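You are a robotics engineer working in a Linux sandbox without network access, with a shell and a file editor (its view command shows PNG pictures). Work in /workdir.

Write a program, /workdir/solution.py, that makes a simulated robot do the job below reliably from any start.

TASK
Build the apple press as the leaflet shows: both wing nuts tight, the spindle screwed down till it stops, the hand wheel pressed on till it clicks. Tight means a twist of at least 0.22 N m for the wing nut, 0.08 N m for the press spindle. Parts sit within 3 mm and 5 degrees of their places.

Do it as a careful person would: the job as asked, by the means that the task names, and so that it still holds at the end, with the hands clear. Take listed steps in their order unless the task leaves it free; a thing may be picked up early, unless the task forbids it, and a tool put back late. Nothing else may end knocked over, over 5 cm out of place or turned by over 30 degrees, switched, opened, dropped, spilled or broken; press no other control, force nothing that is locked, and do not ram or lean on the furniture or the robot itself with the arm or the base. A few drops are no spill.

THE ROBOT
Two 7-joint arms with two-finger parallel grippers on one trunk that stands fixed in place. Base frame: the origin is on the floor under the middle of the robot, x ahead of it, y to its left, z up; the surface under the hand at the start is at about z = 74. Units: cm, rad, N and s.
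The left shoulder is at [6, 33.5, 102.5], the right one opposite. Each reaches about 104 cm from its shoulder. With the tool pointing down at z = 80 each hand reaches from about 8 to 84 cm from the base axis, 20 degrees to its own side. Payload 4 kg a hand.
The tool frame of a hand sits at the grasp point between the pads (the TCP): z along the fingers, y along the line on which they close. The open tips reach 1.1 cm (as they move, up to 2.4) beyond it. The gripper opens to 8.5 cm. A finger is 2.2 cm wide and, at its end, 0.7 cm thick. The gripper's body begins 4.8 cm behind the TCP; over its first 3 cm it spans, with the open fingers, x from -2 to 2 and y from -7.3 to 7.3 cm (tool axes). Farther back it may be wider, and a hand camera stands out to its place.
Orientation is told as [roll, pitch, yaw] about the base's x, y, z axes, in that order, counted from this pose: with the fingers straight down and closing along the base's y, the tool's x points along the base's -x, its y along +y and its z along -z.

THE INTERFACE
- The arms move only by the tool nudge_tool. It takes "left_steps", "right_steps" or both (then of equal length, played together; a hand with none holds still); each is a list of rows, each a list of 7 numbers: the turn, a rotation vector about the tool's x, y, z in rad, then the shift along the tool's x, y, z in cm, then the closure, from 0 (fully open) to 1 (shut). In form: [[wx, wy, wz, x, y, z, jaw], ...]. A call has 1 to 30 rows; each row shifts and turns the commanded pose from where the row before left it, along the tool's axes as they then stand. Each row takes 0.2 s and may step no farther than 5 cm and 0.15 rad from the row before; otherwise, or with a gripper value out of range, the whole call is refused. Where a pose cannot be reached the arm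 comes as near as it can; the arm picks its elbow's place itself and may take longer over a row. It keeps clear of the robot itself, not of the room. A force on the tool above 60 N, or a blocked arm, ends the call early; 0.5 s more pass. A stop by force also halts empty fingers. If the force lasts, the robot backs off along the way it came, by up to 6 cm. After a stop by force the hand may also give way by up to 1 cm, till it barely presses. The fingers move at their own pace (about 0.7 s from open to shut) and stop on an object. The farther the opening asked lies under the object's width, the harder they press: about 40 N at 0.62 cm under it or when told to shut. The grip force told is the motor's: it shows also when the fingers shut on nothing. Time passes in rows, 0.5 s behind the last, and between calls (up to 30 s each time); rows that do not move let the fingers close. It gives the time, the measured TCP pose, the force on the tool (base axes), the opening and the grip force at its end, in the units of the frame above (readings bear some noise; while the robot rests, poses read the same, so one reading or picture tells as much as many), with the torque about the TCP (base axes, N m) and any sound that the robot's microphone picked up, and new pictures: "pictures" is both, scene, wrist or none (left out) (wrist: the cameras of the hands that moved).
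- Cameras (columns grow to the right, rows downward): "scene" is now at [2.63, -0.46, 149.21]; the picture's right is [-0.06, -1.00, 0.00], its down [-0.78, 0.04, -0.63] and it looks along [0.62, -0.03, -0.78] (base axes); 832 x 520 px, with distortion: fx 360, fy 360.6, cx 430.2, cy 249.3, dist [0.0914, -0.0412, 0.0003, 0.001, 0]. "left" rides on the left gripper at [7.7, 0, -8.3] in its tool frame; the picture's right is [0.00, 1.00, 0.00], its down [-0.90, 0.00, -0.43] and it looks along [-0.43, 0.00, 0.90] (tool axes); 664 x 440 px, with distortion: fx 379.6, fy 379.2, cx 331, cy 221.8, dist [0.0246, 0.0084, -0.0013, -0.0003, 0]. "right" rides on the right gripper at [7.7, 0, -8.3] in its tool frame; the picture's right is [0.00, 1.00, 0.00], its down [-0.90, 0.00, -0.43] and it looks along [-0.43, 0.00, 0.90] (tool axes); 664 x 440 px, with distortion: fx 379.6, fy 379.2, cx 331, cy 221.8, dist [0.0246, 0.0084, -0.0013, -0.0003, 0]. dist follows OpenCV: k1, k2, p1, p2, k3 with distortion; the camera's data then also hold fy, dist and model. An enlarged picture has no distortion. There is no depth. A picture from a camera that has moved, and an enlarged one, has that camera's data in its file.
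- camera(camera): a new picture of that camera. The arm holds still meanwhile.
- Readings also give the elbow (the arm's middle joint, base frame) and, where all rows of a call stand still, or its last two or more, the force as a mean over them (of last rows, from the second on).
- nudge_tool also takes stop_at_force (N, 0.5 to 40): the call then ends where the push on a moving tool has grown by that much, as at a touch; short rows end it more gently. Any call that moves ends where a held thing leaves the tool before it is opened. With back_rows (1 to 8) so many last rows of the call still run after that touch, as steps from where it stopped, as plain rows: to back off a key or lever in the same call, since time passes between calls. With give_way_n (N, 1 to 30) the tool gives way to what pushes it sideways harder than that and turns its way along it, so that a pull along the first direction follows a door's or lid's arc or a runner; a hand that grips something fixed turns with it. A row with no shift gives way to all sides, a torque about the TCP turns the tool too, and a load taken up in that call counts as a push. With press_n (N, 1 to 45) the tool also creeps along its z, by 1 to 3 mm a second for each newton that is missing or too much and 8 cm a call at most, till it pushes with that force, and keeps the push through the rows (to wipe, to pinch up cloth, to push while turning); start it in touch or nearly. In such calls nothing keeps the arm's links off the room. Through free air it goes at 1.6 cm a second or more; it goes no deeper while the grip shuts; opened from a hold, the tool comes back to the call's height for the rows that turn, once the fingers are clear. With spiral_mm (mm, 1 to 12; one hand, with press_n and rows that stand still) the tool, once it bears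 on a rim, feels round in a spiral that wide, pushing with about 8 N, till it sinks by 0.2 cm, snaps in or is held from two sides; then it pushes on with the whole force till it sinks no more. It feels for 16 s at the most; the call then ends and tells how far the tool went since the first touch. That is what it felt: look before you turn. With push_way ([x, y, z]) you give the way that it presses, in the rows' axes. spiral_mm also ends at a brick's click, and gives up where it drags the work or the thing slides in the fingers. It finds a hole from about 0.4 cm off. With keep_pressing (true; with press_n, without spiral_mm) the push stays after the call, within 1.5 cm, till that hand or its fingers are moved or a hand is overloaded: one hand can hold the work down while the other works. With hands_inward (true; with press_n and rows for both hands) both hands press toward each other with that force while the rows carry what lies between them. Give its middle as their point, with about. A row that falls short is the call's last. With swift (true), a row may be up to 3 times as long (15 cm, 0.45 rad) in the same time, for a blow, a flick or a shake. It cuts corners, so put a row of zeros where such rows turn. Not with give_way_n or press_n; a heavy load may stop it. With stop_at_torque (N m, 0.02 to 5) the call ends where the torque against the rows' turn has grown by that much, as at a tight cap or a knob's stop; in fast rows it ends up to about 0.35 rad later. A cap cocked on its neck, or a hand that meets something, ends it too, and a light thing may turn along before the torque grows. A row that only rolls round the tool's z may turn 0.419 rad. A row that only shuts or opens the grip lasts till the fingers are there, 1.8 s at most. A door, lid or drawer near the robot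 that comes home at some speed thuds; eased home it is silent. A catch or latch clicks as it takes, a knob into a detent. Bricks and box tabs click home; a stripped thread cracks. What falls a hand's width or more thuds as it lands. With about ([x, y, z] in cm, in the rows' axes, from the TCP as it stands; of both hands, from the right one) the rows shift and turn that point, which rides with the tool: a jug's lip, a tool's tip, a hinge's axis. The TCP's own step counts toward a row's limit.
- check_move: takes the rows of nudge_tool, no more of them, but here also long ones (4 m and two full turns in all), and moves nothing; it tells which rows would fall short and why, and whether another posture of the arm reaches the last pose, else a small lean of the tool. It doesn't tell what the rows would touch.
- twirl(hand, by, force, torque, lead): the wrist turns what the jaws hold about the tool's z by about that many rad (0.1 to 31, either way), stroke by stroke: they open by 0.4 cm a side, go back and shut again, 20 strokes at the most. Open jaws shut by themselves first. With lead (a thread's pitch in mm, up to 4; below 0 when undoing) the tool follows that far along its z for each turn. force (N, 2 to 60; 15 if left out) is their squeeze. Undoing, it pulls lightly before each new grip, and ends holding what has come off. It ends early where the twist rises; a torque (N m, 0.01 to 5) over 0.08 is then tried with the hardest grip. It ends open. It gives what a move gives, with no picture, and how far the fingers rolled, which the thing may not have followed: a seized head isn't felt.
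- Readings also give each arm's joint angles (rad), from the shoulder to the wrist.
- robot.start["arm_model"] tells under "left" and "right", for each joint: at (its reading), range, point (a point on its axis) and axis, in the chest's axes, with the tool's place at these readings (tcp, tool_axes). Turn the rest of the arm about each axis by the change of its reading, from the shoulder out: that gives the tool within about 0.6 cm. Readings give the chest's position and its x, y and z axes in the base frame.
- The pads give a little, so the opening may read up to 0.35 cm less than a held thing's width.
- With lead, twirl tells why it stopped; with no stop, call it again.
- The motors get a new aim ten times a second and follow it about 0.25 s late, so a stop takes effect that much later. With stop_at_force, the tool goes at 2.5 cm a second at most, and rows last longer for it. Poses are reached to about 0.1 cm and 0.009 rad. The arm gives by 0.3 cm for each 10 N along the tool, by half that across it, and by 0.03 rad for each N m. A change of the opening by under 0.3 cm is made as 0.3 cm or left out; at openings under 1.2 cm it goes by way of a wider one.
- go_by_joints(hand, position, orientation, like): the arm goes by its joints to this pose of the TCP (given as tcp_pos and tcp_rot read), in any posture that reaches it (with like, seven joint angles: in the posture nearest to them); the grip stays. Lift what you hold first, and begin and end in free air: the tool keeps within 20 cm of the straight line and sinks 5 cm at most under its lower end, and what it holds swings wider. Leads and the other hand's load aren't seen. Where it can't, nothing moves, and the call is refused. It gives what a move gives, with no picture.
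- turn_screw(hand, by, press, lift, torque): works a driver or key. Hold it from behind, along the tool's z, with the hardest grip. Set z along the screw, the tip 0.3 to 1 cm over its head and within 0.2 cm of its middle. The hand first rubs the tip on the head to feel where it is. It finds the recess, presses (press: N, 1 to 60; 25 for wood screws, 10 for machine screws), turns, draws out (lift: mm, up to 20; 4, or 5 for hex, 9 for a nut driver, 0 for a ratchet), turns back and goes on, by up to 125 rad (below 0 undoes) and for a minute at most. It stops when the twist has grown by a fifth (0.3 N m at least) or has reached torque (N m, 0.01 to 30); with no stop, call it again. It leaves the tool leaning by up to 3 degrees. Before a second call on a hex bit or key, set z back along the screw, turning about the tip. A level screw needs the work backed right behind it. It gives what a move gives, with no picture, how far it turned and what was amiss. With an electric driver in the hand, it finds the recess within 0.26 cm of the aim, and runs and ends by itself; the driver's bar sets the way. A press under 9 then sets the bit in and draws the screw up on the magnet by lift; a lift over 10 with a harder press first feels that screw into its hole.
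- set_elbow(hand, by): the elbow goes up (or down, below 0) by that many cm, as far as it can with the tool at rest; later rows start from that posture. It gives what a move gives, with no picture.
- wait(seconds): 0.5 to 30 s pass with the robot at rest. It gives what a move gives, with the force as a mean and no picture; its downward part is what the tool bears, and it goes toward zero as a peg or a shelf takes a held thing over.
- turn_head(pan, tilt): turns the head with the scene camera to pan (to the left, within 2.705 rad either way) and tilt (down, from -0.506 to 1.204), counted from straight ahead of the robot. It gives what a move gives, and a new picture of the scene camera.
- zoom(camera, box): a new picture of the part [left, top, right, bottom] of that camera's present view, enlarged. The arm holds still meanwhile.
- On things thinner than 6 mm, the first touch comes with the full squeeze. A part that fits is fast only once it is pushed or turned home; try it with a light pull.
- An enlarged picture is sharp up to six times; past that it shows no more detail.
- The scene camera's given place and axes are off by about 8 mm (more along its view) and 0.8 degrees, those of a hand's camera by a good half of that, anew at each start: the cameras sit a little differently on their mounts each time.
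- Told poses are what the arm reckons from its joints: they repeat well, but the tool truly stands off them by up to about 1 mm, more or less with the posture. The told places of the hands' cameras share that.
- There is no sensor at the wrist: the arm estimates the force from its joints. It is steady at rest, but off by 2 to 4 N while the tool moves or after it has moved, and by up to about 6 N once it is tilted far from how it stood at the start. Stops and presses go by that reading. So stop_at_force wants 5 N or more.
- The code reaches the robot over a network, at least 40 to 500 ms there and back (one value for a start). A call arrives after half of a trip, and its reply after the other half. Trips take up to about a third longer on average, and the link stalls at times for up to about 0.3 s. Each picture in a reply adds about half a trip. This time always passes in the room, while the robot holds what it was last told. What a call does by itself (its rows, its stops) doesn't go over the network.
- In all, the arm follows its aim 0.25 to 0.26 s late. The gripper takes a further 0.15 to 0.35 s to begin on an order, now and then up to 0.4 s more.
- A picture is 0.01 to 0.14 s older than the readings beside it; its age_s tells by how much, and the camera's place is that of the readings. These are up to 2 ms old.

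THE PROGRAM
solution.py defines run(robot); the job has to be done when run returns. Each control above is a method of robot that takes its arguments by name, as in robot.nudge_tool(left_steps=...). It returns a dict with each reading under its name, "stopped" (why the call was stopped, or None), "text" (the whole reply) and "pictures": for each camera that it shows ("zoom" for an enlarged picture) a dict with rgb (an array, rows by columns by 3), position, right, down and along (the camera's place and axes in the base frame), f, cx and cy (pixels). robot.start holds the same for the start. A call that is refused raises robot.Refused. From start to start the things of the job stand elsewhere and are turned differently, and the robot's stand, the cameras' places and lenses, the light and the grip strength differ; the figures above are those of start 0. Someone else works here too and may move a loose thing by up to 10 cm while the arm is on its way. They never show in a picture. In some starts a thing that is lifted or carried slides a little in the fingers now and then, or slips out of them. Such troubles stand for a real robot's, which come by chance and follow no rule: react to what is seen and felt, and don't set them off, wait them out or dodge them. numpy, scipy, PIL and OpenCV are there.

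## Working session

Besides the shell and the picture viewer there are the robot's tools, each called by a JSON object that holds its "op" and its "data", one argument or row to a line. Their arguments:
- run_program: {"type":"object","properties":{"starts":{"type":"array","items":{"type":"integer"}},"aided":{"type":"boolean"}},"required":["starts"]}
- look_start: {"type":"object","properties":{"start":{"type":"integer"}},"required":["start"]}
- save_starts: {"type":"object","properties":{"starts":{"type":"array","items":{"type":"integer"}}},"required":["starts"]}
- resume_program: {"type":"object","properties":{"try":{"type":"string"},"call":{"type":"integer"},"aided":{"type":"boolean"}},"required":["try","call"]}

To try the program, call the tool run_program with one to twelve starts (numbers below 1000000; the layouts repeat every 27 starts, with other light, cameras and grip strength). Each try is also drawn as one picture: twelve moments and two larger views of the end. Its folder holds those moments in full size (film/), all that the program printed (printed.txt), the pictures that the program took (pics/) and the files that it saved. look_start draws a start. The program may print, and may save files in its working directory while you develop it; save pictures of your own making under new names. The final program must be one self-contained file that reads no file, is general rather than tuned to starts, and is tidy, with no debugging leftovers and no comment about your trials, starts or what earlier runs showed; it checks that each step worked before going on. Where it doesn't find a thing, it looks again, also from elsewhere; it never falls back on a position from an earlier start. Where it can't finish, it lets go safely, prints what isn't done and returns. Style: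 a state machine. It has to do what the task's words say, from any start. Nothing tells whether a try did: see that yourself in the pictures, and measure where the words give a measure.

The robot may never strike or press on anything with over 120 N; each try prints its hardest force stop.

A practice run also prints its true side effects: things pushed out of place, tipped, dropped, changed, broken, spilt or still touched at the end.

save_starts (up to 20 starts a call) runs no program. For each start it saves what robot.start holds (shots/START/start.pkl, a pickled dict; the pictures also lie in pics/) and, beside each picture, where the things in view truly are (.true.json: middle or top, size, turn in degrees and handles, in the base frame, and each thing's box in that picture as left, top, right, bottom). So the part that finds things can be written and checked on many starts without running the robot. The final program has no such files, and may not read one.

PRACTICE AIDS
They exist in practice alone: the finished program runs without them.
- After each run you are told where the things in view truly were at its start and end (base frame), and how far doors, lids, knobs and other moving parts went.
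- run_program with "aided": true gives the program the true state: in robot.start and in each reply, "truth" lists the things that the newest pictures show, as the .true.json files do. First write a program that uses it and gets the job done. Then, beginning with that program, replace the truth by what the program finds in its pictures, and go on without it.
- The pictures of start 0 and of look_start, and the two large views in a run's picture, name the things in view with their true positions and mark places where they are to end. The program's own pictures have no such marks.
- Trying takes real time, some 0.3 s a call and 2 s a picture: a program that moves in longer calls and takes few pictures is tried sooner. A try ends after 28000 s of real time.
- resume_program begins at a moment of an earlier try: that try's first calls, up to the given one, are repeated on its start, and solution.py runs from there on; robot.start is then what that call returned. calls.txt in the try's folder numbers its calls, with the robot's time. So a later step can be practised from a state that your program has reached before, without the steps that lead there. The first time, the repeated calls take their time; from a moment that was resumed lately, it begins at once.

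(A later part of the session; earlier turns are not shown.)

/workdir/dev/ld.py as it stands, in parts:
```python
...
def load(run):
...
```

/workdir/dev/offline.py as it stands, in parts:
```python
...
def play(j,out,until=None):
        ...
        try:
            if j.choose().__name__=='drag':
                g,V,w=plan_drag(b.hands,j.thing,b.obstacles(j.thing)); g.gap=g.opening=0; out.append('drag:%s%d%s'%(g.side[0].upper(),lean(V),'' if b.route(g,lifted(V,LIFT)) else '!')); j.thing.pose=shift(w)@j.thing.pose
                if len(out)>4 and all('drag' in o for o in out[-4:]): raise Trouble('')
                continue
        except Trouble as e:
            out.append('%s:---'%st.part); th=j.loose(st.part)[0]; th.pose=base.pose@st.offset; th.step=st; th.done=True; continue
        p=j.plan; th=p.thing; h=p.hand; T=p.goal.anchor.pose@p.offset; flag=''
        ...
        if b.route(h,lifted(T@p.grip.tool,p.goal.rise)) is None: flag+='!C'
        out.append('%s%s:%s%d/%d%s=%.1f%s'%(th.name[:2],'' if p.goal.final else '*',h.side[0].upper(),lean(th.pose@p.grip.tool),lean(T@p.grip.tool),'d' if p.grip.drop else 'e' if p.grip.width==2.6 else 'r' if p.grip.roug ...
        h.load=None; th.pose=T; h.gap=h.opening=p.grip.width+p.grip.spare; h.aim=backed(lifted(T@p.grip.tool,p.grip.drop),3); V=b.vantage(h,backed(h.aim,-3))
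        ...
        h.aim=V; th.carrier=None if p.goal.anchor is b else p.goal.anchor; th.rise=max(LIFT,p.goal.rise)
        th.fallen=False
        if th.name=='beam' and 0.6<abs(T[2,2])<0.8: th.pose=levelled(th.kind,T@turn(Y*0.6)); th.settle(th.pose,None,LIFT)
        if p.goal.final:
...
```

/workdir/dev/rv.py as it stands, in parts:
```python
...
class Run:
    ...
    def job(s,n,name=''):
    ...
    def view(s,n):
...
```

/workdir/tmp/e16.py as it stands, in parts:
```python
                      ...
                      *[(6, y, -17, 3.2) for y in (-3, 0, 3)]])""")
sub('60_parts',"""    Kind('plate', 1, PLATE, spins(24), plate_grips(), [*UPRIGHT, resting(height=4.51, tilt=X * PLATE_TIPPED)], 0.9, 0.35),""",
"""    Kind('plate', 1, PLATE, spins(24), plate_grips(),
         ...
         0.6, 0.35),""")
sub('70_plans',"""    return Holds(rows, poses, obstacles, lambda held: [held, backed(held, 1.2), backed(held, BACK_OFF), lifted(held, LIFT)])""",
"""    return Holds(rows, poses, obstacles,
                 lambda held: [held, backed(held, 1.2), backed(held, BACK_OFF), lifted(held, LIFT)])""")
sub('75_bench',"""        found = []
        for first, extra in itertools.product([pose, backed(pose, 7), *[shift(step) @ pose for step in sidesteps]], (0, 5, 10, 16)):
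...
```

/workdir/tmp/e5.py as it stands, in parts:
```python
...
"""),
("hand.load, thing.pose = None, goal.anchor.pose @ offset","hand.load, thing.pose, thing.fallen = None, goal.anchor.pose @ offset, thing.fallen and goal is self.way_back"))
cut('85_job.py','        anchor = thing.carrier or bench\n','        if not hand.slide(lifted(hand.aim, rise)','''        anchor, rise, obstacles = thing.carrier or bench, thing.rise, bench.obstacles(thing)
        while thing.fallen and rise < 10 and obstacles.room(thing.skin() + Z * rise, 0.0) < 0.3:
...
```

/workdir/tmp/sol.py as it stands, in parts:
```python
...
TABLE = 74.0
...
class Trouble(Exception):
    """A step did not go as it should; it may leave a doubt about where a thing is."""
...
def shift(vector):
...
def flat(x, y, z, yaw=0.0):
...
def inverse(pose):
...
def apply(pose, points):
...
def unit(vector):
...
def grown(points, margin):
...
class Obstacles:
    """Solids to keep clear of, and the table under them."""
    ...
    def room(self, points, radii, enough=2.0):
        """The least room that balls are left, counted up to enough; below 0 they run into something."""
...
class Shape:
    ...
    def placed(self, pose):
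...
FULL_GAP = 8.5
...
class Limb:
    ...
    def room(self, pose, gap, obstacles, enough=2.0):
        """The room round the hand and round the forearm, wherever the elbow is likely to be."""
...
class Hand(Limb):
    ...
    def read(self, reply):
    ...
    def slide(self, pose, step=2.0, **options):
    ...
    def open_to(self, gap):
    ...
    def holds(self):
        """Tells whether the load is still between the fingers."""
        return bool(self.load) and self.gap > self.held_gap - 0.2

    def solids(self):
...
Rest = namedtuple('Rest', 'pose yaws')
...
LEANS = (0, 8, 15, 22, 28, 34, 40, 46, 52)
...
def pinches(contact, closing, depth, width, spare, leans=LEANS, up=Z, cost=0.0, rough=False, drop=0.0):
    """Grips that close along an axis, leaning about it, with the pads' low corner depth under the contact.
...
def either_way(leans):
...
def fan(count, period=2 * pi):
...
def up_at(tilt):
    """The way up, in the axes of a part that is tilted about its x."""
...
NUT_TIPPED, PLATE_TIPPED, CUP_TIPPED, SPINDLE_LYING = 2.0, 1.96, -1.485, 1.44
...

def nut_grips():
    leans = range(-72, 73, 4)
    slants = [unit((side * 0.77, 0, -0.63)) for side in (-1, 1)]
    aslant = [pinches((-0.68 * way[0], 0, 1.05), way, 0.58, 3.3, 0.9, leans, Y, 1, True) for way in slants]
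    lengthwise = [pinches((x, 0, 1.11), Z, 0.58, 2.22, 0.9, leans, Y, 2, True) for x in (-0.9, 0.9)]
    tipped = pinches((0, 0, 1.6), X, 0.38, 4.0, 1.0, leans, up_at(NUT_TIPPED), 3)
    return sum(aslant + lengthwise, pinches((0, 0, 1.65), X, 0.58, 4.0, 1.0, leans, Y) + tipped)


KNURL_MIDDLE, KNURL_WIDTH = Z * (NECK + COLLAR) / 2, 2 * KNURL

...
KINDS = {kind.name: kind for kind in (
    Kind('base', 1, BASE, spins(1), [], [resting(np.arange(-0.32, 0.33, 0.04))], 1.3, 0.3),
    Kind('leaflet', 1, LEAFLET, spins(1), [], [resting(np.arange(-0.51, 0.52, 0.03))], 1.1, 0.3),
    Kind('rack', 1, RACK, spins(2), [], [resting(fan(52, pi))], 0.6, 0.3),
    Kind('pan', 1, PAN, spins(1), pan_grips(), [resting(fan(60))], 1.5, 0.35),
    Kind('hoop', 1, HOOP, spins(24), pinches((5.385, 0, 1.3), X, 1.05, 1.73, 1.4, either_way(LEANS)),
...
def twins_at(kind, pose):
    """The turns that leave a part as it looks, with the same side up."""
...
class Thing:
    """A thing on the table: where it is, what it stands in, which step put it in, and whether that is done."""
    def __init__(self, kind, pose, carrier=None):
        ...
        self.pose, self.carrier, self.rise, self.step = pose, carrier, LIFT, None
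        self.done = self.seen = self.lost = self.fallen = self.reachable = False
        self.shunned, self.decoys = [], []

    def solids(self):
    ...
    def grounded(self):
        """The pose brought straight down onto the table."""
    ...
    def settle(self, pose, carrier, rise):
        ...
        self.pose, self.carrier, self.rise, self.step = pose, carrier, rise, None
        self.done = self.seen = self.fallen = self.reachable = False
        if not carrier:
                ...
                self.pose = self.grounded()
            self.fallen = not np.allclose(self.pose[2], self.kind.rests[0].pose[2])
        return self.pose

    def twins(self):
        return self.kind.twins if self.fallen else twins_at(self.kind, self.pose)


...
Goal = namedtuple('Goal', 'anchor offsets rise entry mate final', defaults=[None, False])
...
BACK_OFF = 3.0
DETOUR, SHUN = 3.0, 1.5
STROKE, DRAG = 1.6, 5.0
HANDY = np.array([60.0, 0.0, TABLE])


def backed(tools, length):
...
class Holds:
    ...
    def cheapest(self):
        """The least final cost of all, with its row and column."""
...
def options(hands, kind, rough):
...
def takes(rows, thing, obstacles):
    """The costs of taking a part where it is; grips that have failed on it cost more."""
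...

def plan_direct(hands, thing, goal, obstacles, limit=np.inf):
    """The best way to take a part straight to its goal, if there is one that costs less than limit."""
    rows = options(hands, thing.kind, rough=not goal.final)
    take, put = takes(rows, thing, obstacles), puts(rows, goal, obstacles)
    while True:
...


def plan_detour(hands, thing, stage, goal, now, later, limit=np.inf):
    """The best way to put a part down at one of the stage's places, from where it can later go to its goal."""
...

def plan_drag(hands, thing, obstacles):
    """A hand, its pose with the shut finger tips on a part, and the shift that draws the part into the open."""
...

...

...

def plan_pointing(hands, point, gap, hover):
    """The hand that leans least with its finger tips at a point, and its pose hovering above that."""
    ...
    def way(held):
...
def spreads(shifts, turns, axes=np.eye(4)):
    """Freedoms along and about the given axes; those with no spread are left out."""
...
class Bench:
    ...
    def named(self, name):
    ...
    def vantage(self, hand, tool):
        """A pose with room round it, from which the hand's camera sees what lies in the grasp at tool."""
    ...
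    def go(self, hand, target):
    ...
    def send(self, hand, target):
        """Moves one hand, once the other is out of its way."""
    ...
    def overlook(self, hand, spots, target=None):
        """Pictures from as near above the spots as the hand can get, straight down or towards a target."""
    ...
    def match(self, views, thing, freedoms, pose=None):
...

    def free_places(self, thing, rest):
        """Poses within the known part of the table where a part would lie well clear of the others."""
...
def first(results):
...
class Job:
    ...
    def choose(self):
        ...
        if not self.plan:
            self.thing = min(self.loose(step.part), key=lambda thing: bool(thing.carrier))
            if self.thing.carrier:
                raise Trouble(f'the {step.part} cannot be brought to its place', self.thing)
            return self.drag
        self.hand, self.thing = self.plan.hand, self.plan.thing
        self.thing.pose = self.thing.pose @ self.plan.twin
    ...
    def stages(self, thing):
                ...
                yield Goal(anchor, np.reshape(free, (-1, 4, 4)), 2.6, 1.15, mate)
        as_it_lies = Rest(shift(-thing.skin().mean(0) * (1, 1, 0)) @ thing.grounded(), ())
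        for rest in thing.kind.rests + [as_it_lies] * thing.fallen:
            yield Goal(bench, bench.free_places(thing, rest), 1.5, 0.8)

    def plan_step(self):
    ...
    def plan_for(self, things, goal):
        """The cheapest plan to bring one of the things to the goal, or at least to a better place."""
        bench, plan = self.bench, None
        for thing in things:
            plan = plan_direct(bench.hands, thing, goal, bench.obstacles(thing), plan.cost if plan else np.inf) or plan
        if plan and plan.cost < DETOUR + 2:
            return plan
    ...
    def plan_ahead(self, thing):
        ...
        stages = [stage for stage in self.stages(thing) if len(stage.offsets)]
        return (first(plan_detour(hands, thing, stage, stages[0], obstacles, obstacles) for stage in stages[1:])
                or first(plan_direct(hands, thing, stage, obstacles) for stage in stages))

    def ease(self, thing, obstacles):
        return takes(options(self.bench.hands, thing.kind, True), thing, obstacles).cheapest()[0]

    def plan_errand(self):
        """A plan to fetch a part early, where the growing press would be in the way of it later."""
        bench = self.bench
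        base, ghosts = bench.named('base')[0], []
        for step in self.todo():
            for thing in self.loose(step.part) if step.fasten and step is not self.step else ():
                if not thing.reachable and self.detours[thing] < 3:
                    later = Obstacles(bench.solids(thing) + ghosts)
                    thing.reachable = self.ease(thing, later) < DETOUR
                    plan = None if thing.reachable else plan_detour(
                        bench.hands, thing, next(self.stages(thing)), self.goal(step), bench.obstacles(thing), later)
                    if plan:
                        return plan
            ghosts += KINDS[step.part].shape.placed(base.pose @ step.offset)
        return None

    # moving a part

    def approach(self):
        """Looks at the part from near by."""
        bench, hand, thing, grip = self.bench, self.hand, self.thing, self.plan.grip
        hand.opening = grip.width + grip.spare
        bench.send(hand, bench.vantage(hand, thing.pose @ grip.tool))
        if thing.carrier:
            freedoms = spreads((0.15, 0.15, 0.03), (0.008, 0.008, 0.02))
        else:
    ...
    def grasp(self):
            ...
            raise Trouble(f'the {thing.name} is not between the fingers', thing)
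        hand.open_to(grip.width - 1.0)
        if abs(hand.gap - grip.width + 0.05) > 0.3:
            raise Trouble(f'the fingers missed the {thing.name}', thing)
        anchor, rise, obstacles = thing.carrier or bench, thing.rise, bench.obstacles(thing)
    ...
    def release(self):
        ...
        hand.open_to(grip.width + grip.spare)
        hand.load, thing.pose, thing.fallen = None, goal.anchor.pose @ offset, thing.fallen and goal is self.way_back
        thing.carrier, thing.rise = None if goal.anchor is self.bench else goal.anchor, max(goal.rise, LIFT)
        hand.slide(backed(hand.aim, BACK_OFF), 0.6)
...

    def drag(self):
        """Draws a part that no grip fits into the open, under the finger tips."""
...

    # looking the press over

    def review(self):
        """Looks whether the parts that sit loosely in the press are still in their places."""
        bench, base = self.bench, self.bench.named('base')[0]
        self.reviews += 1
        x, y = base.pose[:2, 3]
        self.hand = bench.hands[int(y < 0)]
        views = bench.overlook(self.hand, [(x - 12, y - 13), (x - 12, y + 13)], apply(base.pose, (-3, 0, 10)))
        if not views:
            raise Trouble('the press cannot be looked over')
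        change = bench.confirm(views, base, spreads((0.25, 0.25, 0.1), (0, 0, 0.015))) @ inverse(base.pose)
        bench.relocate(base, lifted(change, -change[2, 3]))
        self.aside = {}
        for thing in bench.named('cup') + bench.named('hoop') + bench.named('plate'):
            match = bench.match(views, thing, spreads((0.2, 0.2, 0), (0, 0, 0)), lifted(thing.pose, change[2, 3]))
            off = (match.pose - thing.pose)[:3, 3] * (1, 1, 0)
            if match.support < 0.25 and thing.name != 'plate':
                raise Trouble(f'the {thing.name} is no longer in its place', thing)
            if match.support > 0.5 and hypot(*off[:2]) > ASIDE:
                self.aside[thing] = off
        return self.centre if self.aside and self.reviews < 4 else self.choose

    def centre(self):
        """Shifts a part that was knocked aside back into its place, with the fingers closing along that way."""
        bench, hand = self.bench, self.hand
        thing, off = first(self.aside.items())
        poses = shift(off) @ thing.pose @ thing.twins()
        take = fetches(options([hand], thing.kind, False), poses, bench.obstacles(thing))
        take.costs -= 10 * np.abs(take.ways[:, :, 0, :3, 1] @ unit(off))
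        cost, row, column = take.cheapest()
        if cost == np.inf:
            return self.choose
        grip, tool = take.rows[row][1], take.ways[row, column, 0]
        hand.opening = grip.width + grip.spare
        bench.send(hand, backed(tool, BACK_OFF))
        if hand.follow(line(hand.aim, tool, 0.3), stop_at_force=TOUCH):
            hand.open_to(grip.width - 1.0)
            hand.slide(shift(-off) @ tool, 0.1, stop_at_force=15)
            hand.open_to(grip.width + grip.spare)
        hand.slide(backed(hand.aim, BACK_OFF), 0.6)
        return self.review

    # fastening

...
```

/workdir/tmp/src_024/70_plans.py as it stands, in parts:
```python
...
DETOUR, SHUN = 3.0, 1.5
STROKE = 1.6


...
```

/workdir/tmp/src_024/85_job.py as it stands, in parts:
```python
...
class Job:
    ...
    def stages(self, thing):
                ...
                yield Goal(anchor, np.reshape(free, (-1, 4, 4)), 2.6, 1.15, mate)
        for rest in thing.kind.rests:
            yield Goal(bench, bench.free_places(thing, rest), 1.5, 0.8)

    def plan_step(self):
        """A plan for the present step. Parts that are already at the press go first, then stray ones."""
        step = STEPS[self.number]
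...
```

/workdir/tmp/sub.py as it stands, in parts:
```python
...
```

```bash
cd /workdir && for s in 106 107 108 109 110 111 112 113; do echo "# $s"; grep -A5 ">> review" runs/027_start$s/log.txt | grep -E "match (base|cup|hoop|plate)" | sed -E 's/ +/ /g; s/\[ /[/g; s/ deg.*//; s/match //; s/sup //; s/ n [0-9]+ d//; s/([0-9]\.[0-9][0-9])[0-9]/\1/g; s/ 0\. \]/]/' | awk '{if($3=="base"){printf "\n%s",$1}; $1="";$2=""; printf "%s",$0}'; echo; done
```

```text
# 106

[345  base 0.61 [0.10 0.21 -0.09]  cup 0.84 [0.08 -0.02]  hoop 0.96 [-0.05 -0.09]  plate 0.69 [-0.02 -0.13]
[989  base 0.56 [0.13 -0.36 -0.02]  cup 0.70 [0.34 -0.08]  hoop 0.88 [0.15 0.02]  plate 0.54 [0.23 -0.01]
[1003  base 0.57 [0.26 0.18 -0.06]  cup 0.87 [-0.17 -0.01]  hoop 0.92 [-0.06 -0.10]  plate 0.59 [0.04 -0.14]
# 107

[314  base 0.62 [0.17 0.00 -0.02]  cup 0.77 [0.04 -0.08]  hoop 0.94 [-0.08 0.03]  plate 0.69 [0.06 -0.07]
[968  base 0.56 [-0.00 0.03 -0.02]  cup 0.75 [0.11 -0.04]  hoop 0.95 [-0.08 0.02]  plate 0.64 [0.10 -0.04]
# 108

[336  base 0.60 [-0.32 -0.05 -0.08]  cup 0.85 [0.06 0.00]  hoop 0.96 [0.22 0.06]  plate 0.77 [0.29 -0.03]
[347  base 0.64 [-0.00 0.03 -0.05]  cup 0.85 [0.08 -0.01]  hoop 0.95 [0.22 0.04]  plate 0.81 [-0.19 -0.04]
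[1156  base 0.62 [-0.23 0.28 -0.01]  cup 0.81 [0.11 -0.02]  hoop 0.92 [0.19 0.03]  plate 0.69 [-0.12 -0.07]
# 109

[374  base 0.66 [-0.24 0.07 -0.08]  cup 0.90 [-0.01 -0.]  hoop 0.95 [0.17 -0.04]  plate 0.69 [0.26 -0.02]
[386  base 0.62 [-0.00 0.01 -0.07]  cup 0.86 [0.00 0.01]  hoop 0.95 [0.17 -0.04]  plate 0.65 [0.02 0.07]
# 110

[328  base 0.58 [0.08 -0.01 -0.08 ]  cup 0.83 [0.11 0.00]  hoop 0.95 [0.04 0.00]  plate 0.70 [0.11 0.00]
[1048  base 0.63 [0.28 0.16 -0.05]  cup 0.85 [-0.22 -0.05]  hoop 0.92 [-0.26 -0.02]  plate 0.55 [-0.11 -0.04]
# 111

[359  base 0.53 [-0.07 -0.09 -0.03 ]  cup 0.58 [-0.06 -0.21]  hoop 0.92 [0.14 -0.03]  plate 0.61 [0.23 -0.03]
[1052  base 0.50 [-0.66 0.10 -0.02]  cup 0.61 [0.2 -0.19]  hoop 0.87 [0.37 -0.04]  plate 0.38 [0.46 -0.06]
[1065  base 0.54 [0.01 -0.09 -0.01]  cup 0.57 [0.12 -0.31]  hoop 0.83 [0.35 0.07]  plate 0.41 [0.43 0.04]
[1078  base 0.53 [-0.00 -0.01 -0.07]  cup 0.64 [0.04 -0.19]  hoop 0.87 [0.34 0.07]  plate 0.42 [0.43 0.04]
# 112

[328  base 0.59 [0.24 0.01 0.03]  cup 0.63 [0.04 0.15]  hoop 0.93 [-0.09 -0.00]  plate 0.63 [-0.12 0.02]
# 113

[349  base 0.64 [-0.19 0.05 -0.14]  cup 0.83 [0.02 -0.02]  hoop 0.89 [0.23 -0.09]  plate 0.72 [0.26 -0.08]
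[361  base 0.66 [0.00 -0.00 -0.13]  cup 0.83 [0.02 -0.01]  hoop 0.94 [0.11 0.07]  plate 0.72 [0.24 -0.09]
[373  base 0.63 [-0.00 -0.00 -0.06]  cup 0.80 [0.07 -0.05]  hoop 0.83 [0.12 0.07]  plate 0.69 [-0.03 -0.02]
[1066  base 0.68 [0.00 0.22 -0.02]  cup 0.74 [0.04 0.07]  hoop 0.84 [0.12 0.09]  plate 0.51 [-0.01 0.04]
```

```bash
cd /workdir && python3 - <<'E'
import sys; sys.path.insert(0,'/workdir/dev')
import pickle, numpy as np
for run,ns in (('027_start109',range(599,607)),('027_start112',list(range(579,586))+list(range(596,600)))):
    st,rec=pickle.load(open('/workdir/runs/%s/rec.pkl'%run,'rb'))
    for i in ns:
        n,k,r=rec[i-1]; h='left' if 'left_steps' in k else 'right'
        print(i,n,len(k.get(h+'_steps',[])),r.get(h+'_tcp_pos'),r.get(h+'_tcp_rot'),r.get(h+'_contact_force'),r.get(h+'_finger_gap'),r.get(h+'_grip_force'),(r['stopped'] or '')[:30])
E
grep -E "^\[(596|60[0-3]) " runs/027_start109/log.txt | cut -c1-170; grep -E "^\[(576|58[0-3]) " runs/027_start112/log.txt | cut -c1-170; cat tmp/t26.py; python3 tmp/m.py -c2 -s0.9 027_start109:601,603 027_start112:580,582; grep -h "PLAN.*nut" runs/02[37]*/log.txt | awk '{print $(NF-7),$(NF-6),$(NF-2),$(NF-1),$NF}' | grep STAGE | tr '\n' ';'
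```

```text
599 nudge_tool 2 [58.46, -41.16, 85.51] [-0.002, 0.004, 2.002] [-1.4, 1.5, 1.5] 4.17 0.0 
600 zoom 0 None None None None None 
601 nudge_tool 4 [58.47, -41.16, 79.44] [0.007, 0.0, 2.01] [-1.5, 1.0, 1.3] 4.17 0.0 
602 nudge_tool 10 [58.52, -41.2, 76.56] [0.007, 0.002, 2.01] [-1.6, 2.2, -0.3] 4.17 0.1 
603 zoom 0 None None None None None 
604 nudge_tool 2 [58.52, -41.25, 76.59] [0.004, -0.003, 2.018] [-2.3, 2.7, 0.2] 2.27 0.1 
605 nudge_tool 2 [58.52, -41.25, 76.59] [0.004, -0.003, 2.018] [-2.3, 2.7, 0.1] 4.17 0.1 
606 nudge_tool 5 [58.53, -41.27, 79.63] [0.002, -0.003, 2.018] [1.0, 1.3, -0.9] 4.17 0.2 
579 zoom 0 None None None None None 
580 nudge_tool 3 [81.33, -1.16, 79.47] [0.002, 0.487, -2.197] [-2.5, 3.0, -2.1] 3.17 0.0 
581 nudge_tool 10 [82.02, -0.05, 76.8] [0.002, 0.489, -2.198] [-2.5, 2.6, -2.0] 3.17 0.2 
582 zoom 0 None None None None None 
583 nudge_tool 2 [82.01, -0.06, 76.82] [0.0, 0.489, -2.189] [-2.5, 3.0, -1.8] 1.55 16.8 
584 nudge_tool 2 [82.01, -0.05, 76.82] [0.0, 0.489, -2.189] [-2.6, 3.1, -1.7] 3.1 0.0 
585 nudge_tool 6 [81.22, -1.19, 79.51] [0.001, 0.489, -2.189] [-1.3, 3.0, -4.0] 3.1 0.0 
596 nudge_tool 9 [83.12, 1.22, 87.88] [0.007, 0.595, 2.101] [2.4, -0.9, 0.4] 0.0 37.0 
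597 nudge_tool 4 [83.3, 1.17, 80.5] [0.0, 0.595, 2.096] [0.4, -1.7, 1.4] 0.0 36.8 
598 nudge_tool 21 [83.27, 1.16, 77.38] [0.002, 0.595, 2.096] [1.8, -1.6, 2.2] 0.0 35.8 
599 nudge_tool 5 [83.34, 1.16, 79.79] [0.002, 0.595, 2.096] [1.0, -1.5, 0.4] 0.0 37.5 
[596 1195]    turn_nut 14 at [ -0.227 -10.225  20.309] cpu 2
[596 1195]    choose cpu 12
[596 1195] == PLAN 16 nut [ 59.269 -40.272  74.75 ] right w 3.3 cost 7.5 lean 0 0 STAGE
[600 1213]    match nut sup 0.71 n 222 d [-0.016 -0.062 -0.005] deg [-0.   0.   0.5]
[603 1217]    match nut sup 0.77 n 212 d [-0.01   0.018 -0.036] deg [ 0.  0. -0.]
[576 1278]    turn_nut 14 at [ 0.112 -9.973 20.504] cpu 2
[576 1278] == PLAN 16 nut [81.961  1.634 74.75 ] right w 2.2 cost 9.6 lean 28 28 STAGE
[582 1292]    match nut sup 0.84 n 225 d [0.021 0.008 0.012] deg [-0.   0.  -0.2]
[583 1295] !! TROUBLE in grasp : the fingers missed the nut
[583 1295] >> recover
import sys; sys.path.insert(0,'/workdir/dev')
from rv import *
ims=[]
for a in sys.argv[1:]:
    name,n=a.split(':'); R=Run(name); k=min(m for m in R.pics if m>=int(n)); ims.append(R.view(k).rgb)
show(ims,2,0.9)
w 3.3 20 20 STAGE;w 3.3 0 0 STAGE;w 4.0 24 24 STAGE;w 2.2 28 28 STAGE;
```

View /workdir/tmp/a.png

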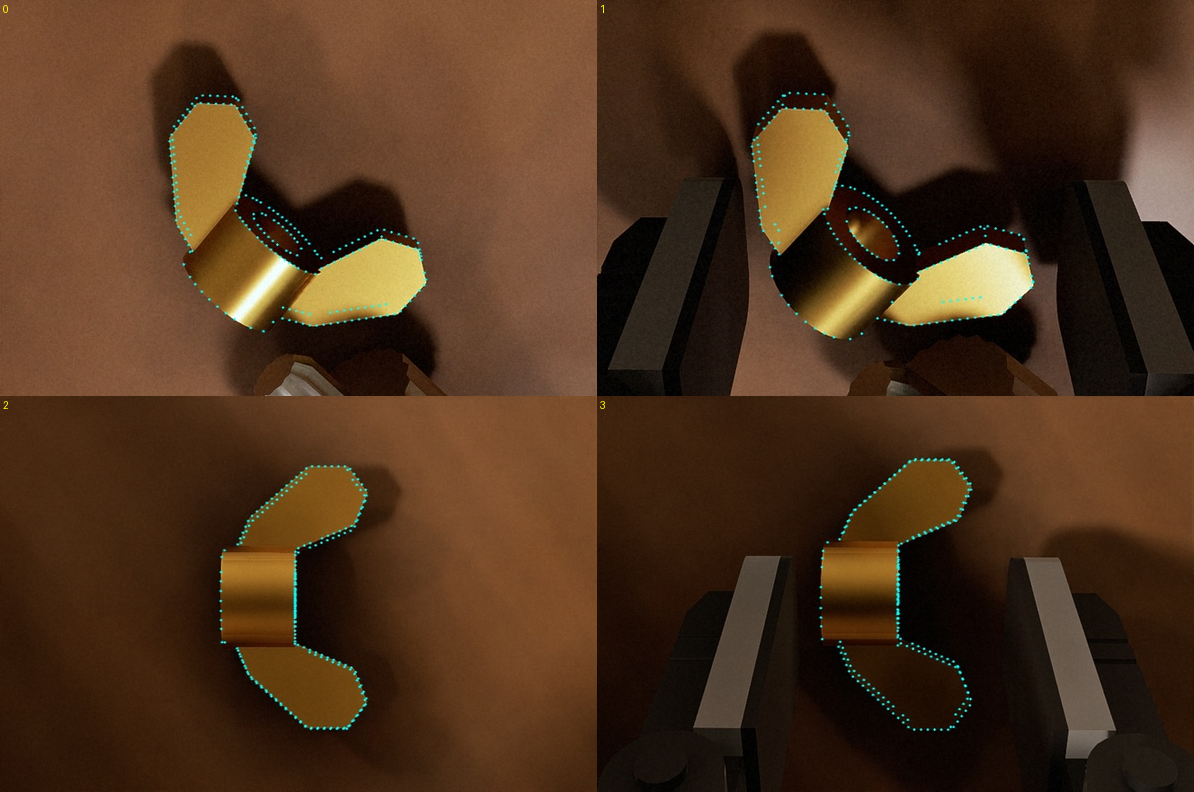

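```bash
cd /workdir && cat dev/rv.py | cut -c1-200 && cat > tmp/t30.py <<'E'
"""review views: offsets against the pan"""
import sys; sys.path.insert(0,'/workdir/dev')
from rv import *
for name in sys.argv[1:]:
    R=Run(name); ns=[int(os.path.basename(f)[:4]) for f in R.snaps]
    for f in [f for f in R.snaps if 'review' in f]:
        n=int(os.path.basename(f)[:4]); j=R.job(n,'review'); n1=min(m for m in ns if m>n); V=[R.view(k) for k in sorted(R.pics) if n<k<=n1]; b=j.bench
        pan=b.named('pan')[0]; out=''
        for zs in (0.1,):
            m=b.match(V,pan,spreads((0.3,0.3,zs),(0,0,0))); ch=m.pose@inverse(pan.pose); out+=' pan %.2f %s'%(m.support,ch[:3,3].round(2))
            for t in b.named('cup')+b.named('hoop')+b.named('plate'):
                q=b.match(V,t,spreads((0.2,0.2,0.1),(0,0,0)),ch@t.pose); out+=' %s %.2f %s'%(t.name[0],q.support,(q.pose-ch@t.pose)[:3,3].round(2))
        print(name[-3:],n,re.sub(r' +',' ',out) if 0 else ' '.join(out.split()),flush=True)
E
(python3 tmp/t30.py 027_start106 027_start107 027_start108 027_start109 > tmp/o1.txt 2>&1 & python3 tmp/t30.py 027_start110 027_start111 027_start112 027_start113 > tmp/o2.txt 2>&1; wait; cat tmp/o1.txt tmp/o2.txt)
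```

```text
"""Views of a run: R=Run('011_start10'); R.view(n); R.job(n)"""
from sv import *
import sol,os,types
from PIL import Image
_h=open('/workdir/dev/hook.py').read(); _G=sol.__dict__; _ty=types
exec(_h[_h.index('def _thaw'):_h.index('_vinit=')])
Hand.clicked=False; Job.stalls=0; Thing.lost=Thing.fallen=False; Thing.decoys=[]; Thing.step=None
class Run:
    def __init__(s,name):
        s.d=glob.glob(f'/workdir/runs/{name}*')[0]; s.start,s.rec=pickle.load(open(s.d+'/rec.pkl','rb'))
        s.snaps=sorted(glob.glob(s.d+'/dbg/*.snap'),key=lambda f:(int(os.path.basename(f)[:4]),os.path.getmtime(f))); s.n0=int(open(s.d+'/log.txt').readline()[1:].split()[0]) if 'resume' in open(s.d+'
        fs=sorted(glob.glob(s.d+'/pics/*.png'),key=lambda f:int(os.path.basename(f).split('_')[0])); ns=[s.n0+1+i for i,c in enumerate(s.rec) if c[0] in('zoom','camera')]
        s.pics=dict(zip(ns[::-1],fs[::-1]))
    def job(s,n,name=''):
        f=(s.snaps[:1]+[f for f in s.snaps if int(os.path.basename(f)[:4])<=n and name in os.path.basename(f)])[-1]; top,memo,_,_=pickle.load(open(f,'rb')); return _thaw(top,memo,{},None)
    def call(s,n): return s.rec[n-1-s.n0]
    def hand(s,n,side=None):
        name,k,r=s.call(n); side=side or k.get('camera') or k.get('hand') or ('left' if 'left_steps' in k else 'right')
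        while side+'_tcp_rot' not in r: n-=1; r=s.call(n)[2] if n>s.n0 else s.start
        j=s.job(max(n,36)); h=j.bench.hands[side=='right']; h.load=None; h.read(r); return h
    def view(s,n):
        name,k,r=s.call(n); p=dict(list(r['pictures'].values())[0]); h=s.hand(n)
        p['rgb']=np.array(Image.open(s.pics[n]).convert('RGB'))
        v=View(p,h.correction,h.solids(),h.ground); v.rgb=p['rgb']; v.hand=h; return v
def show(ims,cols=2,scale=1.0): print('shown'); montage(ims,'/workdir/tmp/a.png',cols,None,scale)
def states(R,name,kind=None):
    for f in R.snaps:
        if '_'+name in f:
            n=int(os.path.basename(f)[:4]); j=R.job(n,name)
            if j.plan and (kind is None or j.plan.thing.name in kind): yield n,j
def centre(th,T): return apply(T,(th.shape.skin.min(0)+th.shape.skin.max(0))/2)
def truth(R,n,c):
    t=R.call(n)[2].get('truth'); return t and min(t,key=lambda q:np.linalg.norm(q['centre']-c))
106 339 pan 0.86 [ 0.02 0.15 -0.13] c 0.85 [0.17 0.07 0.02] h 0.95 [ 0.02 -0.02 0.07] p 0.74 [ 0.08 -0.06 -0.02]
106 985 pan 0.83 [ 0.29 -0.34 -0.08] c 0.75 [ 0.13 0.04 -0.06] h 0.86 [ 0.02 -0.01 0.01] p 0.51 [ 0.07 -0.04 0.02]
106 996 pan 0.80 [ 0.19 0.1 -0.02] c 0.88 [-0.1 -0.14 -0.02] h 0.90 [ 0.01 -0.02 -0.03] p 0.56 [ 0.09 -0.06 0.01]
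107 310 pan 0.78 [0.08 0.04 0.04] c 0.79 [ 0.19 -0.04 0.03] h 0.94 [-0.02 0. -0.02] p 0.68 [ 0.15 -0.11 -0.06]
107 964 pan 0.82 [-0.08 0.05 0.03] c 0.81 [ 0.18 -0.05 0.02] h 0.95 [-0.02 0.01 -0.04] p 0.65 [ 0.17 -0.07 -0.01]
108 330 pan 0.85 [-0.25 -0.01 -0.07] c 0.85 [-0.01 -0.05 0. ] h 0.95 [0.13 0.02 0.03] p 0.79 [ 0.22 -0.08 -0.03]
108 342 pan 0.82 [ 0.08 0.06 -0. ] c 0.80 [ 0. -0.03 -0.02] h 0.95 [0.11 0.02 0.01] p 0.81 [-0.28 -0.07 -0.05]
108 1151 pan 0.85 [-0.12 0.32 0.03] c 0.83 [ 0.01 -0.01 0.01] h 0.92 [ 0.07 0. -0.03] p 0.60 [-0.26 -0.1 0.07]
109 370 pan 0.85 [-0.07 0.06 -0.07] c 0.87 [-0.18 0.04 -0. ] h 0.95 [-0.03 -0.02 0.04] p 0.70 [ 0.09 -0. -0.03]
109 382 pan 0.85 [ 0.16 -0.02 -0.07] c 0.86 [-0.16 0.04 -0.01] h 0.94 [-0.02 -0.01 0.04] p 0.69 [-0.15 0.11 -0.03]
110 324 pan 0.83 [ 0.12 0.03 -0.07] c 0.86 [ 0.07 -0.05 -0.02] h 0.95 [-0.01 -0.04 0.03] p 0.70 [ 0.09 -0.05 -0.03]
110 1042 pan 0.85 [0.02 0.17 0.01] c 0.78 [ 0.04 -0.04 -0.04] h 0.94 [-0.01 -0.02 -0.04] p 0.60 [ 0.12 -0.02 0.03]
111 355 pan 0.68 [ 0.09 -0.12 -0.01] c 0.56 [ 0.05 -0.03 -0.08] h 0.92 [-0.02 -0.01 -0.01] p 0.63 [ 0.08 -0. -0.06]
111 1048 pan 0.71 [-0.23 0.05 -0.03] c 0.56 [-0.07 -0.11 -0.07] h 0.87 [-0.06 0.01 -0.03] p 0.32 [-0.05 -0.08 -0.1 ]
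111 1060 pan 0.71 [ 0.42 -0.01 -0.02] c 0.55 [-0.05 0.14 -0.02] h 0.84 [-0.04 -0.02 -0.02] p 0.44 [ 0.07 -0.01 0.04]
111 1073 pan 0.64 [ 0.42 -0. -0.05] c 0.60 [-0.13 -0.01 -0.06] h 0.86 [-0.06 0.07 -0.05] p 0.46 [0.05 0.08 0.04]
112 324 pan 0.82 [ 0.13 0.01 -0.01] c 0.64 [ 0.06 -0.02 -0.04] h 0.92 [ 0. -0. 0.07] p 0.72 [ 0. 0.04 -0.03]
113 345 pan 0.75 [-0.04 -0.03 0.03] c 0.77 [-0.1 0.02 0.02] h 0.91 [ 0.03 -0.01 -0.08] p 0.72 [ 0.1 -0.01 -0.11]
113 357 pan 0.74 [ 0.16 -0.08 0.04] c 0.72 [-0.1 0.01 0.03] h 0.90 [-0.06 0.15 -0.08] p 0.74 [ 0.08 -0.03 -0.12]
113 369 pan 0.75 [ 0.15 -0.08 0.02] c 0.76 [-0.09 0.03 0.03] h 0.84 [-0.07 0.14 -0.08] p 0.68 [-0.19 0.05 -0.06]
113 1062 pan 0.84 [0.17 0.21 0.06] c 0.77 [-0.1 0.01 0.03] h 0.84 [-0.05 0.1 -0.08] p 0.56 [-0.18 0.06 0.03]
```

```bash
cd /workdir/tmp && cat > e17.py <<'E'
from sub import *
# ---- review against the pan
cut('85_job',"    def drag(self):","    # looking the press over","")
cut('85_job',"    def review(self):","    # fastening",'''    def review(self):
        """Looks whether the parts that sit loosely in the press are still in their places round the pan."""
        bench = self.bench
        pan, cup, hoop, plate = (bench.named(name)[0] for name in ('pan', 'cup', 'hoop', 'plate'))
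        self.reviews += 1
        x, y = pan.pose[:2, 3]
        self.hand, self.aside = bench.hands[int(y < 0)], {}
        views = bench.overlook(self.hand, [(x - 12, y - 13), (x - 12, y + 13)], np.array([x - 3, y, TABLE + 10]))
        if not views:
            raise Trouble('the press cannot be looked over')
        change = bench.confirm(views, pan, spreads((0.3, 0.3, 0.1), (0, 0, 0))) @ inverse(pan.pose)
        for thing in (cup, hoop, plate) if self.todo() else (cup, hoop):
            match = bench.match(views, thing, spreads((0.2, 0.2, 0.1), (0, 0, 0)), change @ thing.pose)
            off = (match.pose - change @ thing.pose)[:3, 3] * (1, 1, 0)
            if match.support < 0.25:
                raise Trouble(f'the {thing.name} is no longer in its place', thing)
            if match.support > 0.5 and hypot(*off[:2]) > ASIDE and thing is not cup:
                self.aside[thing] = off
        return self.centre if self.aside and self.reviews < 4 else self.choose

    def centre(self):
        """Shifts a part that was knocked aside back into its place, with the fingers closing along that way."""
        bench, hand = self.bench, self.hand
        thing, off = first(self.aside.items())
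        take = takes(options([hand], thing.kind, False), thing, bench.obstacles(thing))
        take.costs -= 10 * np.abs(take.ways[:, :, 0, :3, 1] @ unit(off))
        cost, row, column = take.cheapest()
        if cost == np.inf:
            return self.choose
        grip, tool = take.rows[row][1], take.ways[row, column, 0]
        hand.opening = grip.width + grip.spare
        bench.send(hand, bench.vantage(hand, tool))
        seen = bench.confirm([hand.view(grown(thing.skin(), 1.5))], thing, spreads((0.25, 0.25, 0.03), (0, 0, 0)))
        tool = seen @ inverse(thing.pose) @ tool
        bench.go(hand, backed(tool, BACK_OFF))
        if hand.slide(tool, 0.3, stop_at_force=TOUCH):
            hand.open_to(grip.width - 1.0)
            hand.slide(shift(-off) @ tool, 0.1, stop_at_force=15)
            hand.open_to(grip.width + grip.spare)
        hand.slide(backed(hand.aim, BACK_OFF), 0.6)
        return self.review

''')
# ---- cages in place of the drag
cut('70_plans',"def plan_drag(","def plan_pointing(","")
sub('70_plans',"STROKE, DRAG = 1.6, 5.0\nHANDY = np.array([60.0, 0.0, TABLE])\n","STROKE = 1.6\n")
sub('70_plans','''def plan_direct(hands, thing, goal, obstacles, limit=np.inf):
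    """The best way to take a part straight to its goal, if there is one that costs less than limit."""
    rows = options(hands, thing.kind, rough=not goal.final)
''','''def plan_direct(rows, thing, goal, obstacles, limit=np.inf):
    """The best way to take a part straight to its goal, if there is one that costs less than limit."""
''')
cut('60_parts',"def nut_grips():","KNURL_MIDDLE, KNURL_WIDTH",'''def nut_grips():
    leans = range(-72, 73, 4)
    return (pinches((0, 0, 1.65), X, 0.58, 4.0, 1.0, leans, Y)
            + pinches((0, 0, 1.6), X, 0.38, 4.0, 1.0, leans, up_at(NUT_TIPPED), 3))


''')
sub('60_parts',"self.done = self.seen = self.lost = self.fallen = self.reachable = False","self.done = self.seen = self.lost = self.reachable = False")
sub('60_parts',"self.done = self.seen = self.fallen = self.reachable = False","self.done = self.seen = self.reachable = False")
sub('60_parts',"            self.fallen = not np.allclose(self.pose[2], self.kind.rests[0].pose[2])\n","")
sub('60_parts',"""    def twins(self):
        return self.kind.twins if self.fallen else twins_at(self.kind, self.pose)
""",'''    @property
    def fallen(self):
        return not self.carrier and not np.allclose(self.pose[2], self.kind.rests[0].pose[2], atol=0.15)

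    def twins(self):
        return self.kind.twins if self.fallen else twins_at(self.kind, self.pose)

    def grabs(self):
        """Rough grips from above that shut on whatever of the part lies between the fingers."""
        grips, skin = [], self.skin()
        middle = skin.mean(0)
        for closing in map(heading, fan(24, pi)):
            across = (skin - middle) @ closing
            contact, width = middle + closing * (across.min() + across.max()) / 2, np.ptp(across) + 0.2
            if width < FULL_GAP - 0.8:
                depth = min(1.0, middle[2] - TABLE - 0.18)
                grips += pinches(contact, closing, depth, width, 0.8, either_way(LEANS), Z, width, True)
        return [grip._replace(tool=inverse(self.pose) @ grip.tool) for grip in grips]
''')
sub('50_hand',"return bool(self.load) and self.gap > self.held_gap - 0.2","return bool(self.load) and self.gap > min(self.held_gap - 0.2, self.opening + 0.3)")
sub('85_job',"""        hand.load, thing.pose, thing.fallen = None, goal.anchor.pose @ offset, thing.fallen and goal is self.way_back
""","""        hand.load, thing.pose = None, goal.anchor.pose @ offset
""")
sub('85_job',"""        hand.open_to(grip.width - 1.0)
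        if abs(hand.gap - grip.width + 0.05) > 0.3:
""","""        hand.open_to(0.0 if grip.rough else grip.width - 1.0)
        if hand.gap < 0.3 if grip.rough else abs(hand.gap - grip.width + 0.05) > 0.3:
""")
sub('85_job',"""            self.thing = min(self.loose(step.part), key=lambda thing: bool(thing.carrier))
            if self.thing.carrier:
                raise Trouble(f'the {step.part} cannot be brought to its place', self.thing)
            return self.drag
""","""            stray = min(self.loose(step.part), key=lambda thing: bool(thing.carrier))
            raise Trouble(f'the {step.part} cannot be brought to its place', stray)
""")
sub('85_job',"""        as_it_lies = Rest(shift(-thing.skin().mean(0) * (1, 1, 0)) @ thing.grounded(), ())
        for rest in thing.kind.rests + [as_it_lies] * thing.fallen:
            yield Goal(bench, bench.free_places(thing, rest), 1.5, 0.8)
""","""        for rest in thing.kind.rests:
            yield bench.open_ground(thing, rest.pose)
        if thing.fallen:
            yield bench.open_ground(thing, thing.grounded())
""")
sub('85_job',"""        bench, plan = self.bench, None
        for thing in things:
            plan = plan_direct(bench.hands, thing, goal, bench.obstacles(thing), plan.cost if plan else np.inf) or plan
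""","""        bench, plan, rows = self.bench, None, options(self.bench.hands, things[0].kind, False)
        for thing in things:
            plan = plan_direct(rows, thing, goal, bench.obstacles(thing), plan.cost if plan else np.inf) or plan
""")
cut('85_job',"        return (first(plan_detour(hands, thing, stage, stages[0]","    # moving a part",'''        return (first(plan_detour(hands, thing, stage, stages[0], obstacles, obstacles) for stage in stages[1:])
                or first(plan_direct(options(hands, thing.kind, True), thing, stage, obstacles) for stage in stages)
                or self.plan_grab(thing))

    def plan_grab(self, thing):
        """A plan to get a part that none of its grips fits into the open, lying as it does."""
        bench = self.bench
        rows, stage = list(itertools.product(bench.hands, thing.grabs())), bench.open_ground(thing, thing.grounded())
        return plan_direct(rows, thing, stage, bench.obstacles(thing)) if rows and len(stage.offsets) else None

    def ease(self, thing, obstacles):
        return takes(options(self.bench.hands, thing.kind, True), thing, obstacles).cheapest()[0]

    def plan_errand(self):
        """A plan to fetch a part early, where the growing press would be in the way of it later."""
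        bench = self.bench
        base, ghosts = bench.named('base')[0], []
        for step in self.todo():
            for thing in self.loose(step.part) if step.fasten and step is not self.step else ():
                if not thing.reachable and self.detours[thing] < 3:
                    now, later = bench.obstacles(thing), Obstacles(bench.solids(thing) + ghosts)
                    thing.reachable = self.ease(thing, later) < DETOUR
                    plan = None if thing.reachable else (
                        plan_detour(bench.hands, thing, next(self.stages(thing)), self.goal(step), now, later)
                        or self.plan_grab(thing))
                    if plan:
                        return plan
            ghosts += KINDS[step.part].shape.placed(base.pose @ step.offset)
        return None

''')
cut('75_bench',"    def free_places(",None,'''    def open_ground(self, thing, rest):
        """The goal of all poses, tilted like rest, where a part would lie well clear of the others."""
        obstacles, places = Obstacles(self.solids(thing), floor=0.0), []
        rest = shift(-apply(rest, thing.shape.middle) * (1, 1, 0)) @ rest
        spots = [(x, y) for x in np.arange(44.0, 93, 4) for y in np.arange(-52.0, 53, 4)
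                 if cv2.pointPolygonTest(self.hull, (x, y), True) > 3]
        for spot in sorted(spots, key=lambda spot: hypot(spot[0] - 52, (abs(spot[1]) - 15) / 2)):
            poses = [flat(*spot, 0, yaw) @ rest for yaw in fan(12)]
            places += [pose for pose in poses if obstacles.room(apply(pose, thing.shape.skin), 0.0) >= 1.8]
            if len(places) > 240:
                break
        return Goal(self, np.reshape(places, (-1, 4, 4)), 1.5, 0.8)
''')
s=open('../dev/offline.py').read()
a=s.index("            if j.choose().__name__=='drag':"); b=s.index("        except Trouble as e:\n            out.append('%s:---'")
s=s[:a]+"            j.choose()\n"+s[b:]; s=s.replace("        th.fallen=False\n","")
s=s.replace("'r' if p.grip.rough else ''","'g' if p.grip.cost==p.grip.width else 'r' if p.grip.rough else ''")
open('../dev/offline.py','w').write(s)
sub('dev/rv.py',"Thing.lost=Thing.fallen=False","Thing.lost=False")
E
python3 e17.py; cd ..; python3 build.py --lib; awk 'length>120{print FILENAME": "FNR": "length}' src/*.py; (timeout 560 python3 dev/offline.py 0 1 3 4 5 7 10 > tmp/o1.txt 2>&1 & timeout 560 python3 dev/offline.py 12 15 16 20 23 25 > tmp/o2.txt 2>&1; wait; cat tmp/o1.txt tmp/o2.txt | sed -E 's/ (st|cu|pa|ho|pl|be):[LR][0-9/]+[de]?=[0-9.]+ / /g; s/ (st|cu|pa|ho|pl|be):[LR][0-9/]+[de]?=[0-9.]+ / /g')
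```

```text
0 [68. -5.] nu*:R22/22g=7.4 st:R12/12=0.5 st:L18/18=0.6 st:L12/12=0.3 nu:R24/66=3.7[R0] nu:R19/71=6.4[L4] sp:R58/25=1.0[R22] wh:R22/22=0.9[R8] 24s
1 [68.  5.] nu*:R8/8g=4.8 st:L12/12=1.2 st*:L0/0=3.9 st:L4/4=0.0 ho:L0/0=1.0 nu:L28/62=3.3[R4] nu:R19/71=6.4[L0] sp:R15/68=0.8[L22] wh:R28/28=1.0[L8] 36s
3 [73.  5.] sp*:R28/28r=8.9 st:L32/32d=4.9 st*:L15/15=6.6 st:L12/12=0.3 ho:L15/15=1.2 nu:R20/70=1.8[R12] nu:R20/70=1.8[L6] sp:L22/61=0.7[L34] wh:R46/46=1.5[L15] 25s
4 [68.  5.] nu*:L32/32=6.9 st:L12/12=1.2 st*:L0/0=3.9 st:L4/4=0.0 ho:L0/0=1.0 nu:R24/66=1.7[R4] nu*:R24/24=6.6 nu:L24/66=1.7[L0] sp*:R40/40=4.4 sp:R15/68=0.8[L22] wh:R22/22=1.0[L8] 33s
5 [68. 10.] pa*:R0/0=3.1 st:L4/4=0.1 st:L0/0=0.0 ho:L0/0=1.0 nu:R24/66=1.7[L8] nu:R24/66=1.8[L0] sp:R22/61=0.8[L22] wh:R28/28=1.0[L5] 23s
7 [68. 15.] nu*:R28/28g=5.2 pa*:R34/34=3.5 st:L4/4=0.1 st:L0/0=0.0 ho:L15/15=1.1 nu:L32/58=3.4[L4] nu:L19/71=6.9[L0] sp:L19/68=4.7[L15] wh:R34/34=1.2[L2] 46s
10 [68. 15.] nu*:R28/28g=5.5 nu*:R8/8g=4.0 st:L4/4=0.4 st:L4/4=0.0 st:L0/0=0.0 nu:R24/66=1.7[L4] nu:R19/71=4.2[L0] sp:R15/68=0.8[L15] wh:R34/34=1.2[L2] 37s
12 [68. -5.] st:R4/4=0.3 st:R8/8=0.1 st:L12/12=0.3 nu:R24/66=1.7[R0] nu:L28/62=1.8[L4] sp:R22/61=0.8[R22] wh:R15/15=0.9[R8] 17s
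15 [68. 10.] nu*:L22/22g=5.0 st:L12/12=0.6 st:L8/8=0.1 st:L0/0=0.0 nu:R24/66=1.7[L8] nu:R19/71=4.2[L0] sp:R19/68=1.8[L22] wh:R40/40=1.5[L4] 22s
16 [68. 15.] nu*:L22/22g=6.1 st:L4/4=0.4 st:L4/4=0.0 st:L0/0=0.0 nu:R19/71=4.2[L4] nu*:L8/8=6.5 nu:R24/66=1.8[L0] sp*:L28/28=5.6 sp:R22/61=0.7[L15] wh:R34/34=1.1[L2] 39s
20 [73. -0.] st:L32/32d=4.8 st*:L0/0=6.6 st:L15/15=0.5 ho:L34/34=1.3 nu:R24/66=1.7[R9] nu:R20/70=1.9[L9] sp:R19/68=2.0[L40] wh:R46/46=1.7[L18] 22s
23 [68. 10.] st:L12/12=0.6 st:L8/8=0.1 st:L0/0=0.0 nu:R24/66=1.7[L8] nu:L24/66=1.8[L0] sp*:R15/15=3.9 sp:L22/61=0.7[L22] wh:R40/40=1.5[L4] 19s
25 [73.  0.] st:R12/12=1.9 st*:L18/18=6.6 st*:L0/0=6.5 st:L15/15=0.5 pl:L34/34=0.3 nu:R24/66=1.7[R9] nu:R24/66=1.8[L9] sp*:R40/40=4.4 sp:R15/68=0.8[L40] wh:R34/34=1.2[L18] 28s
```

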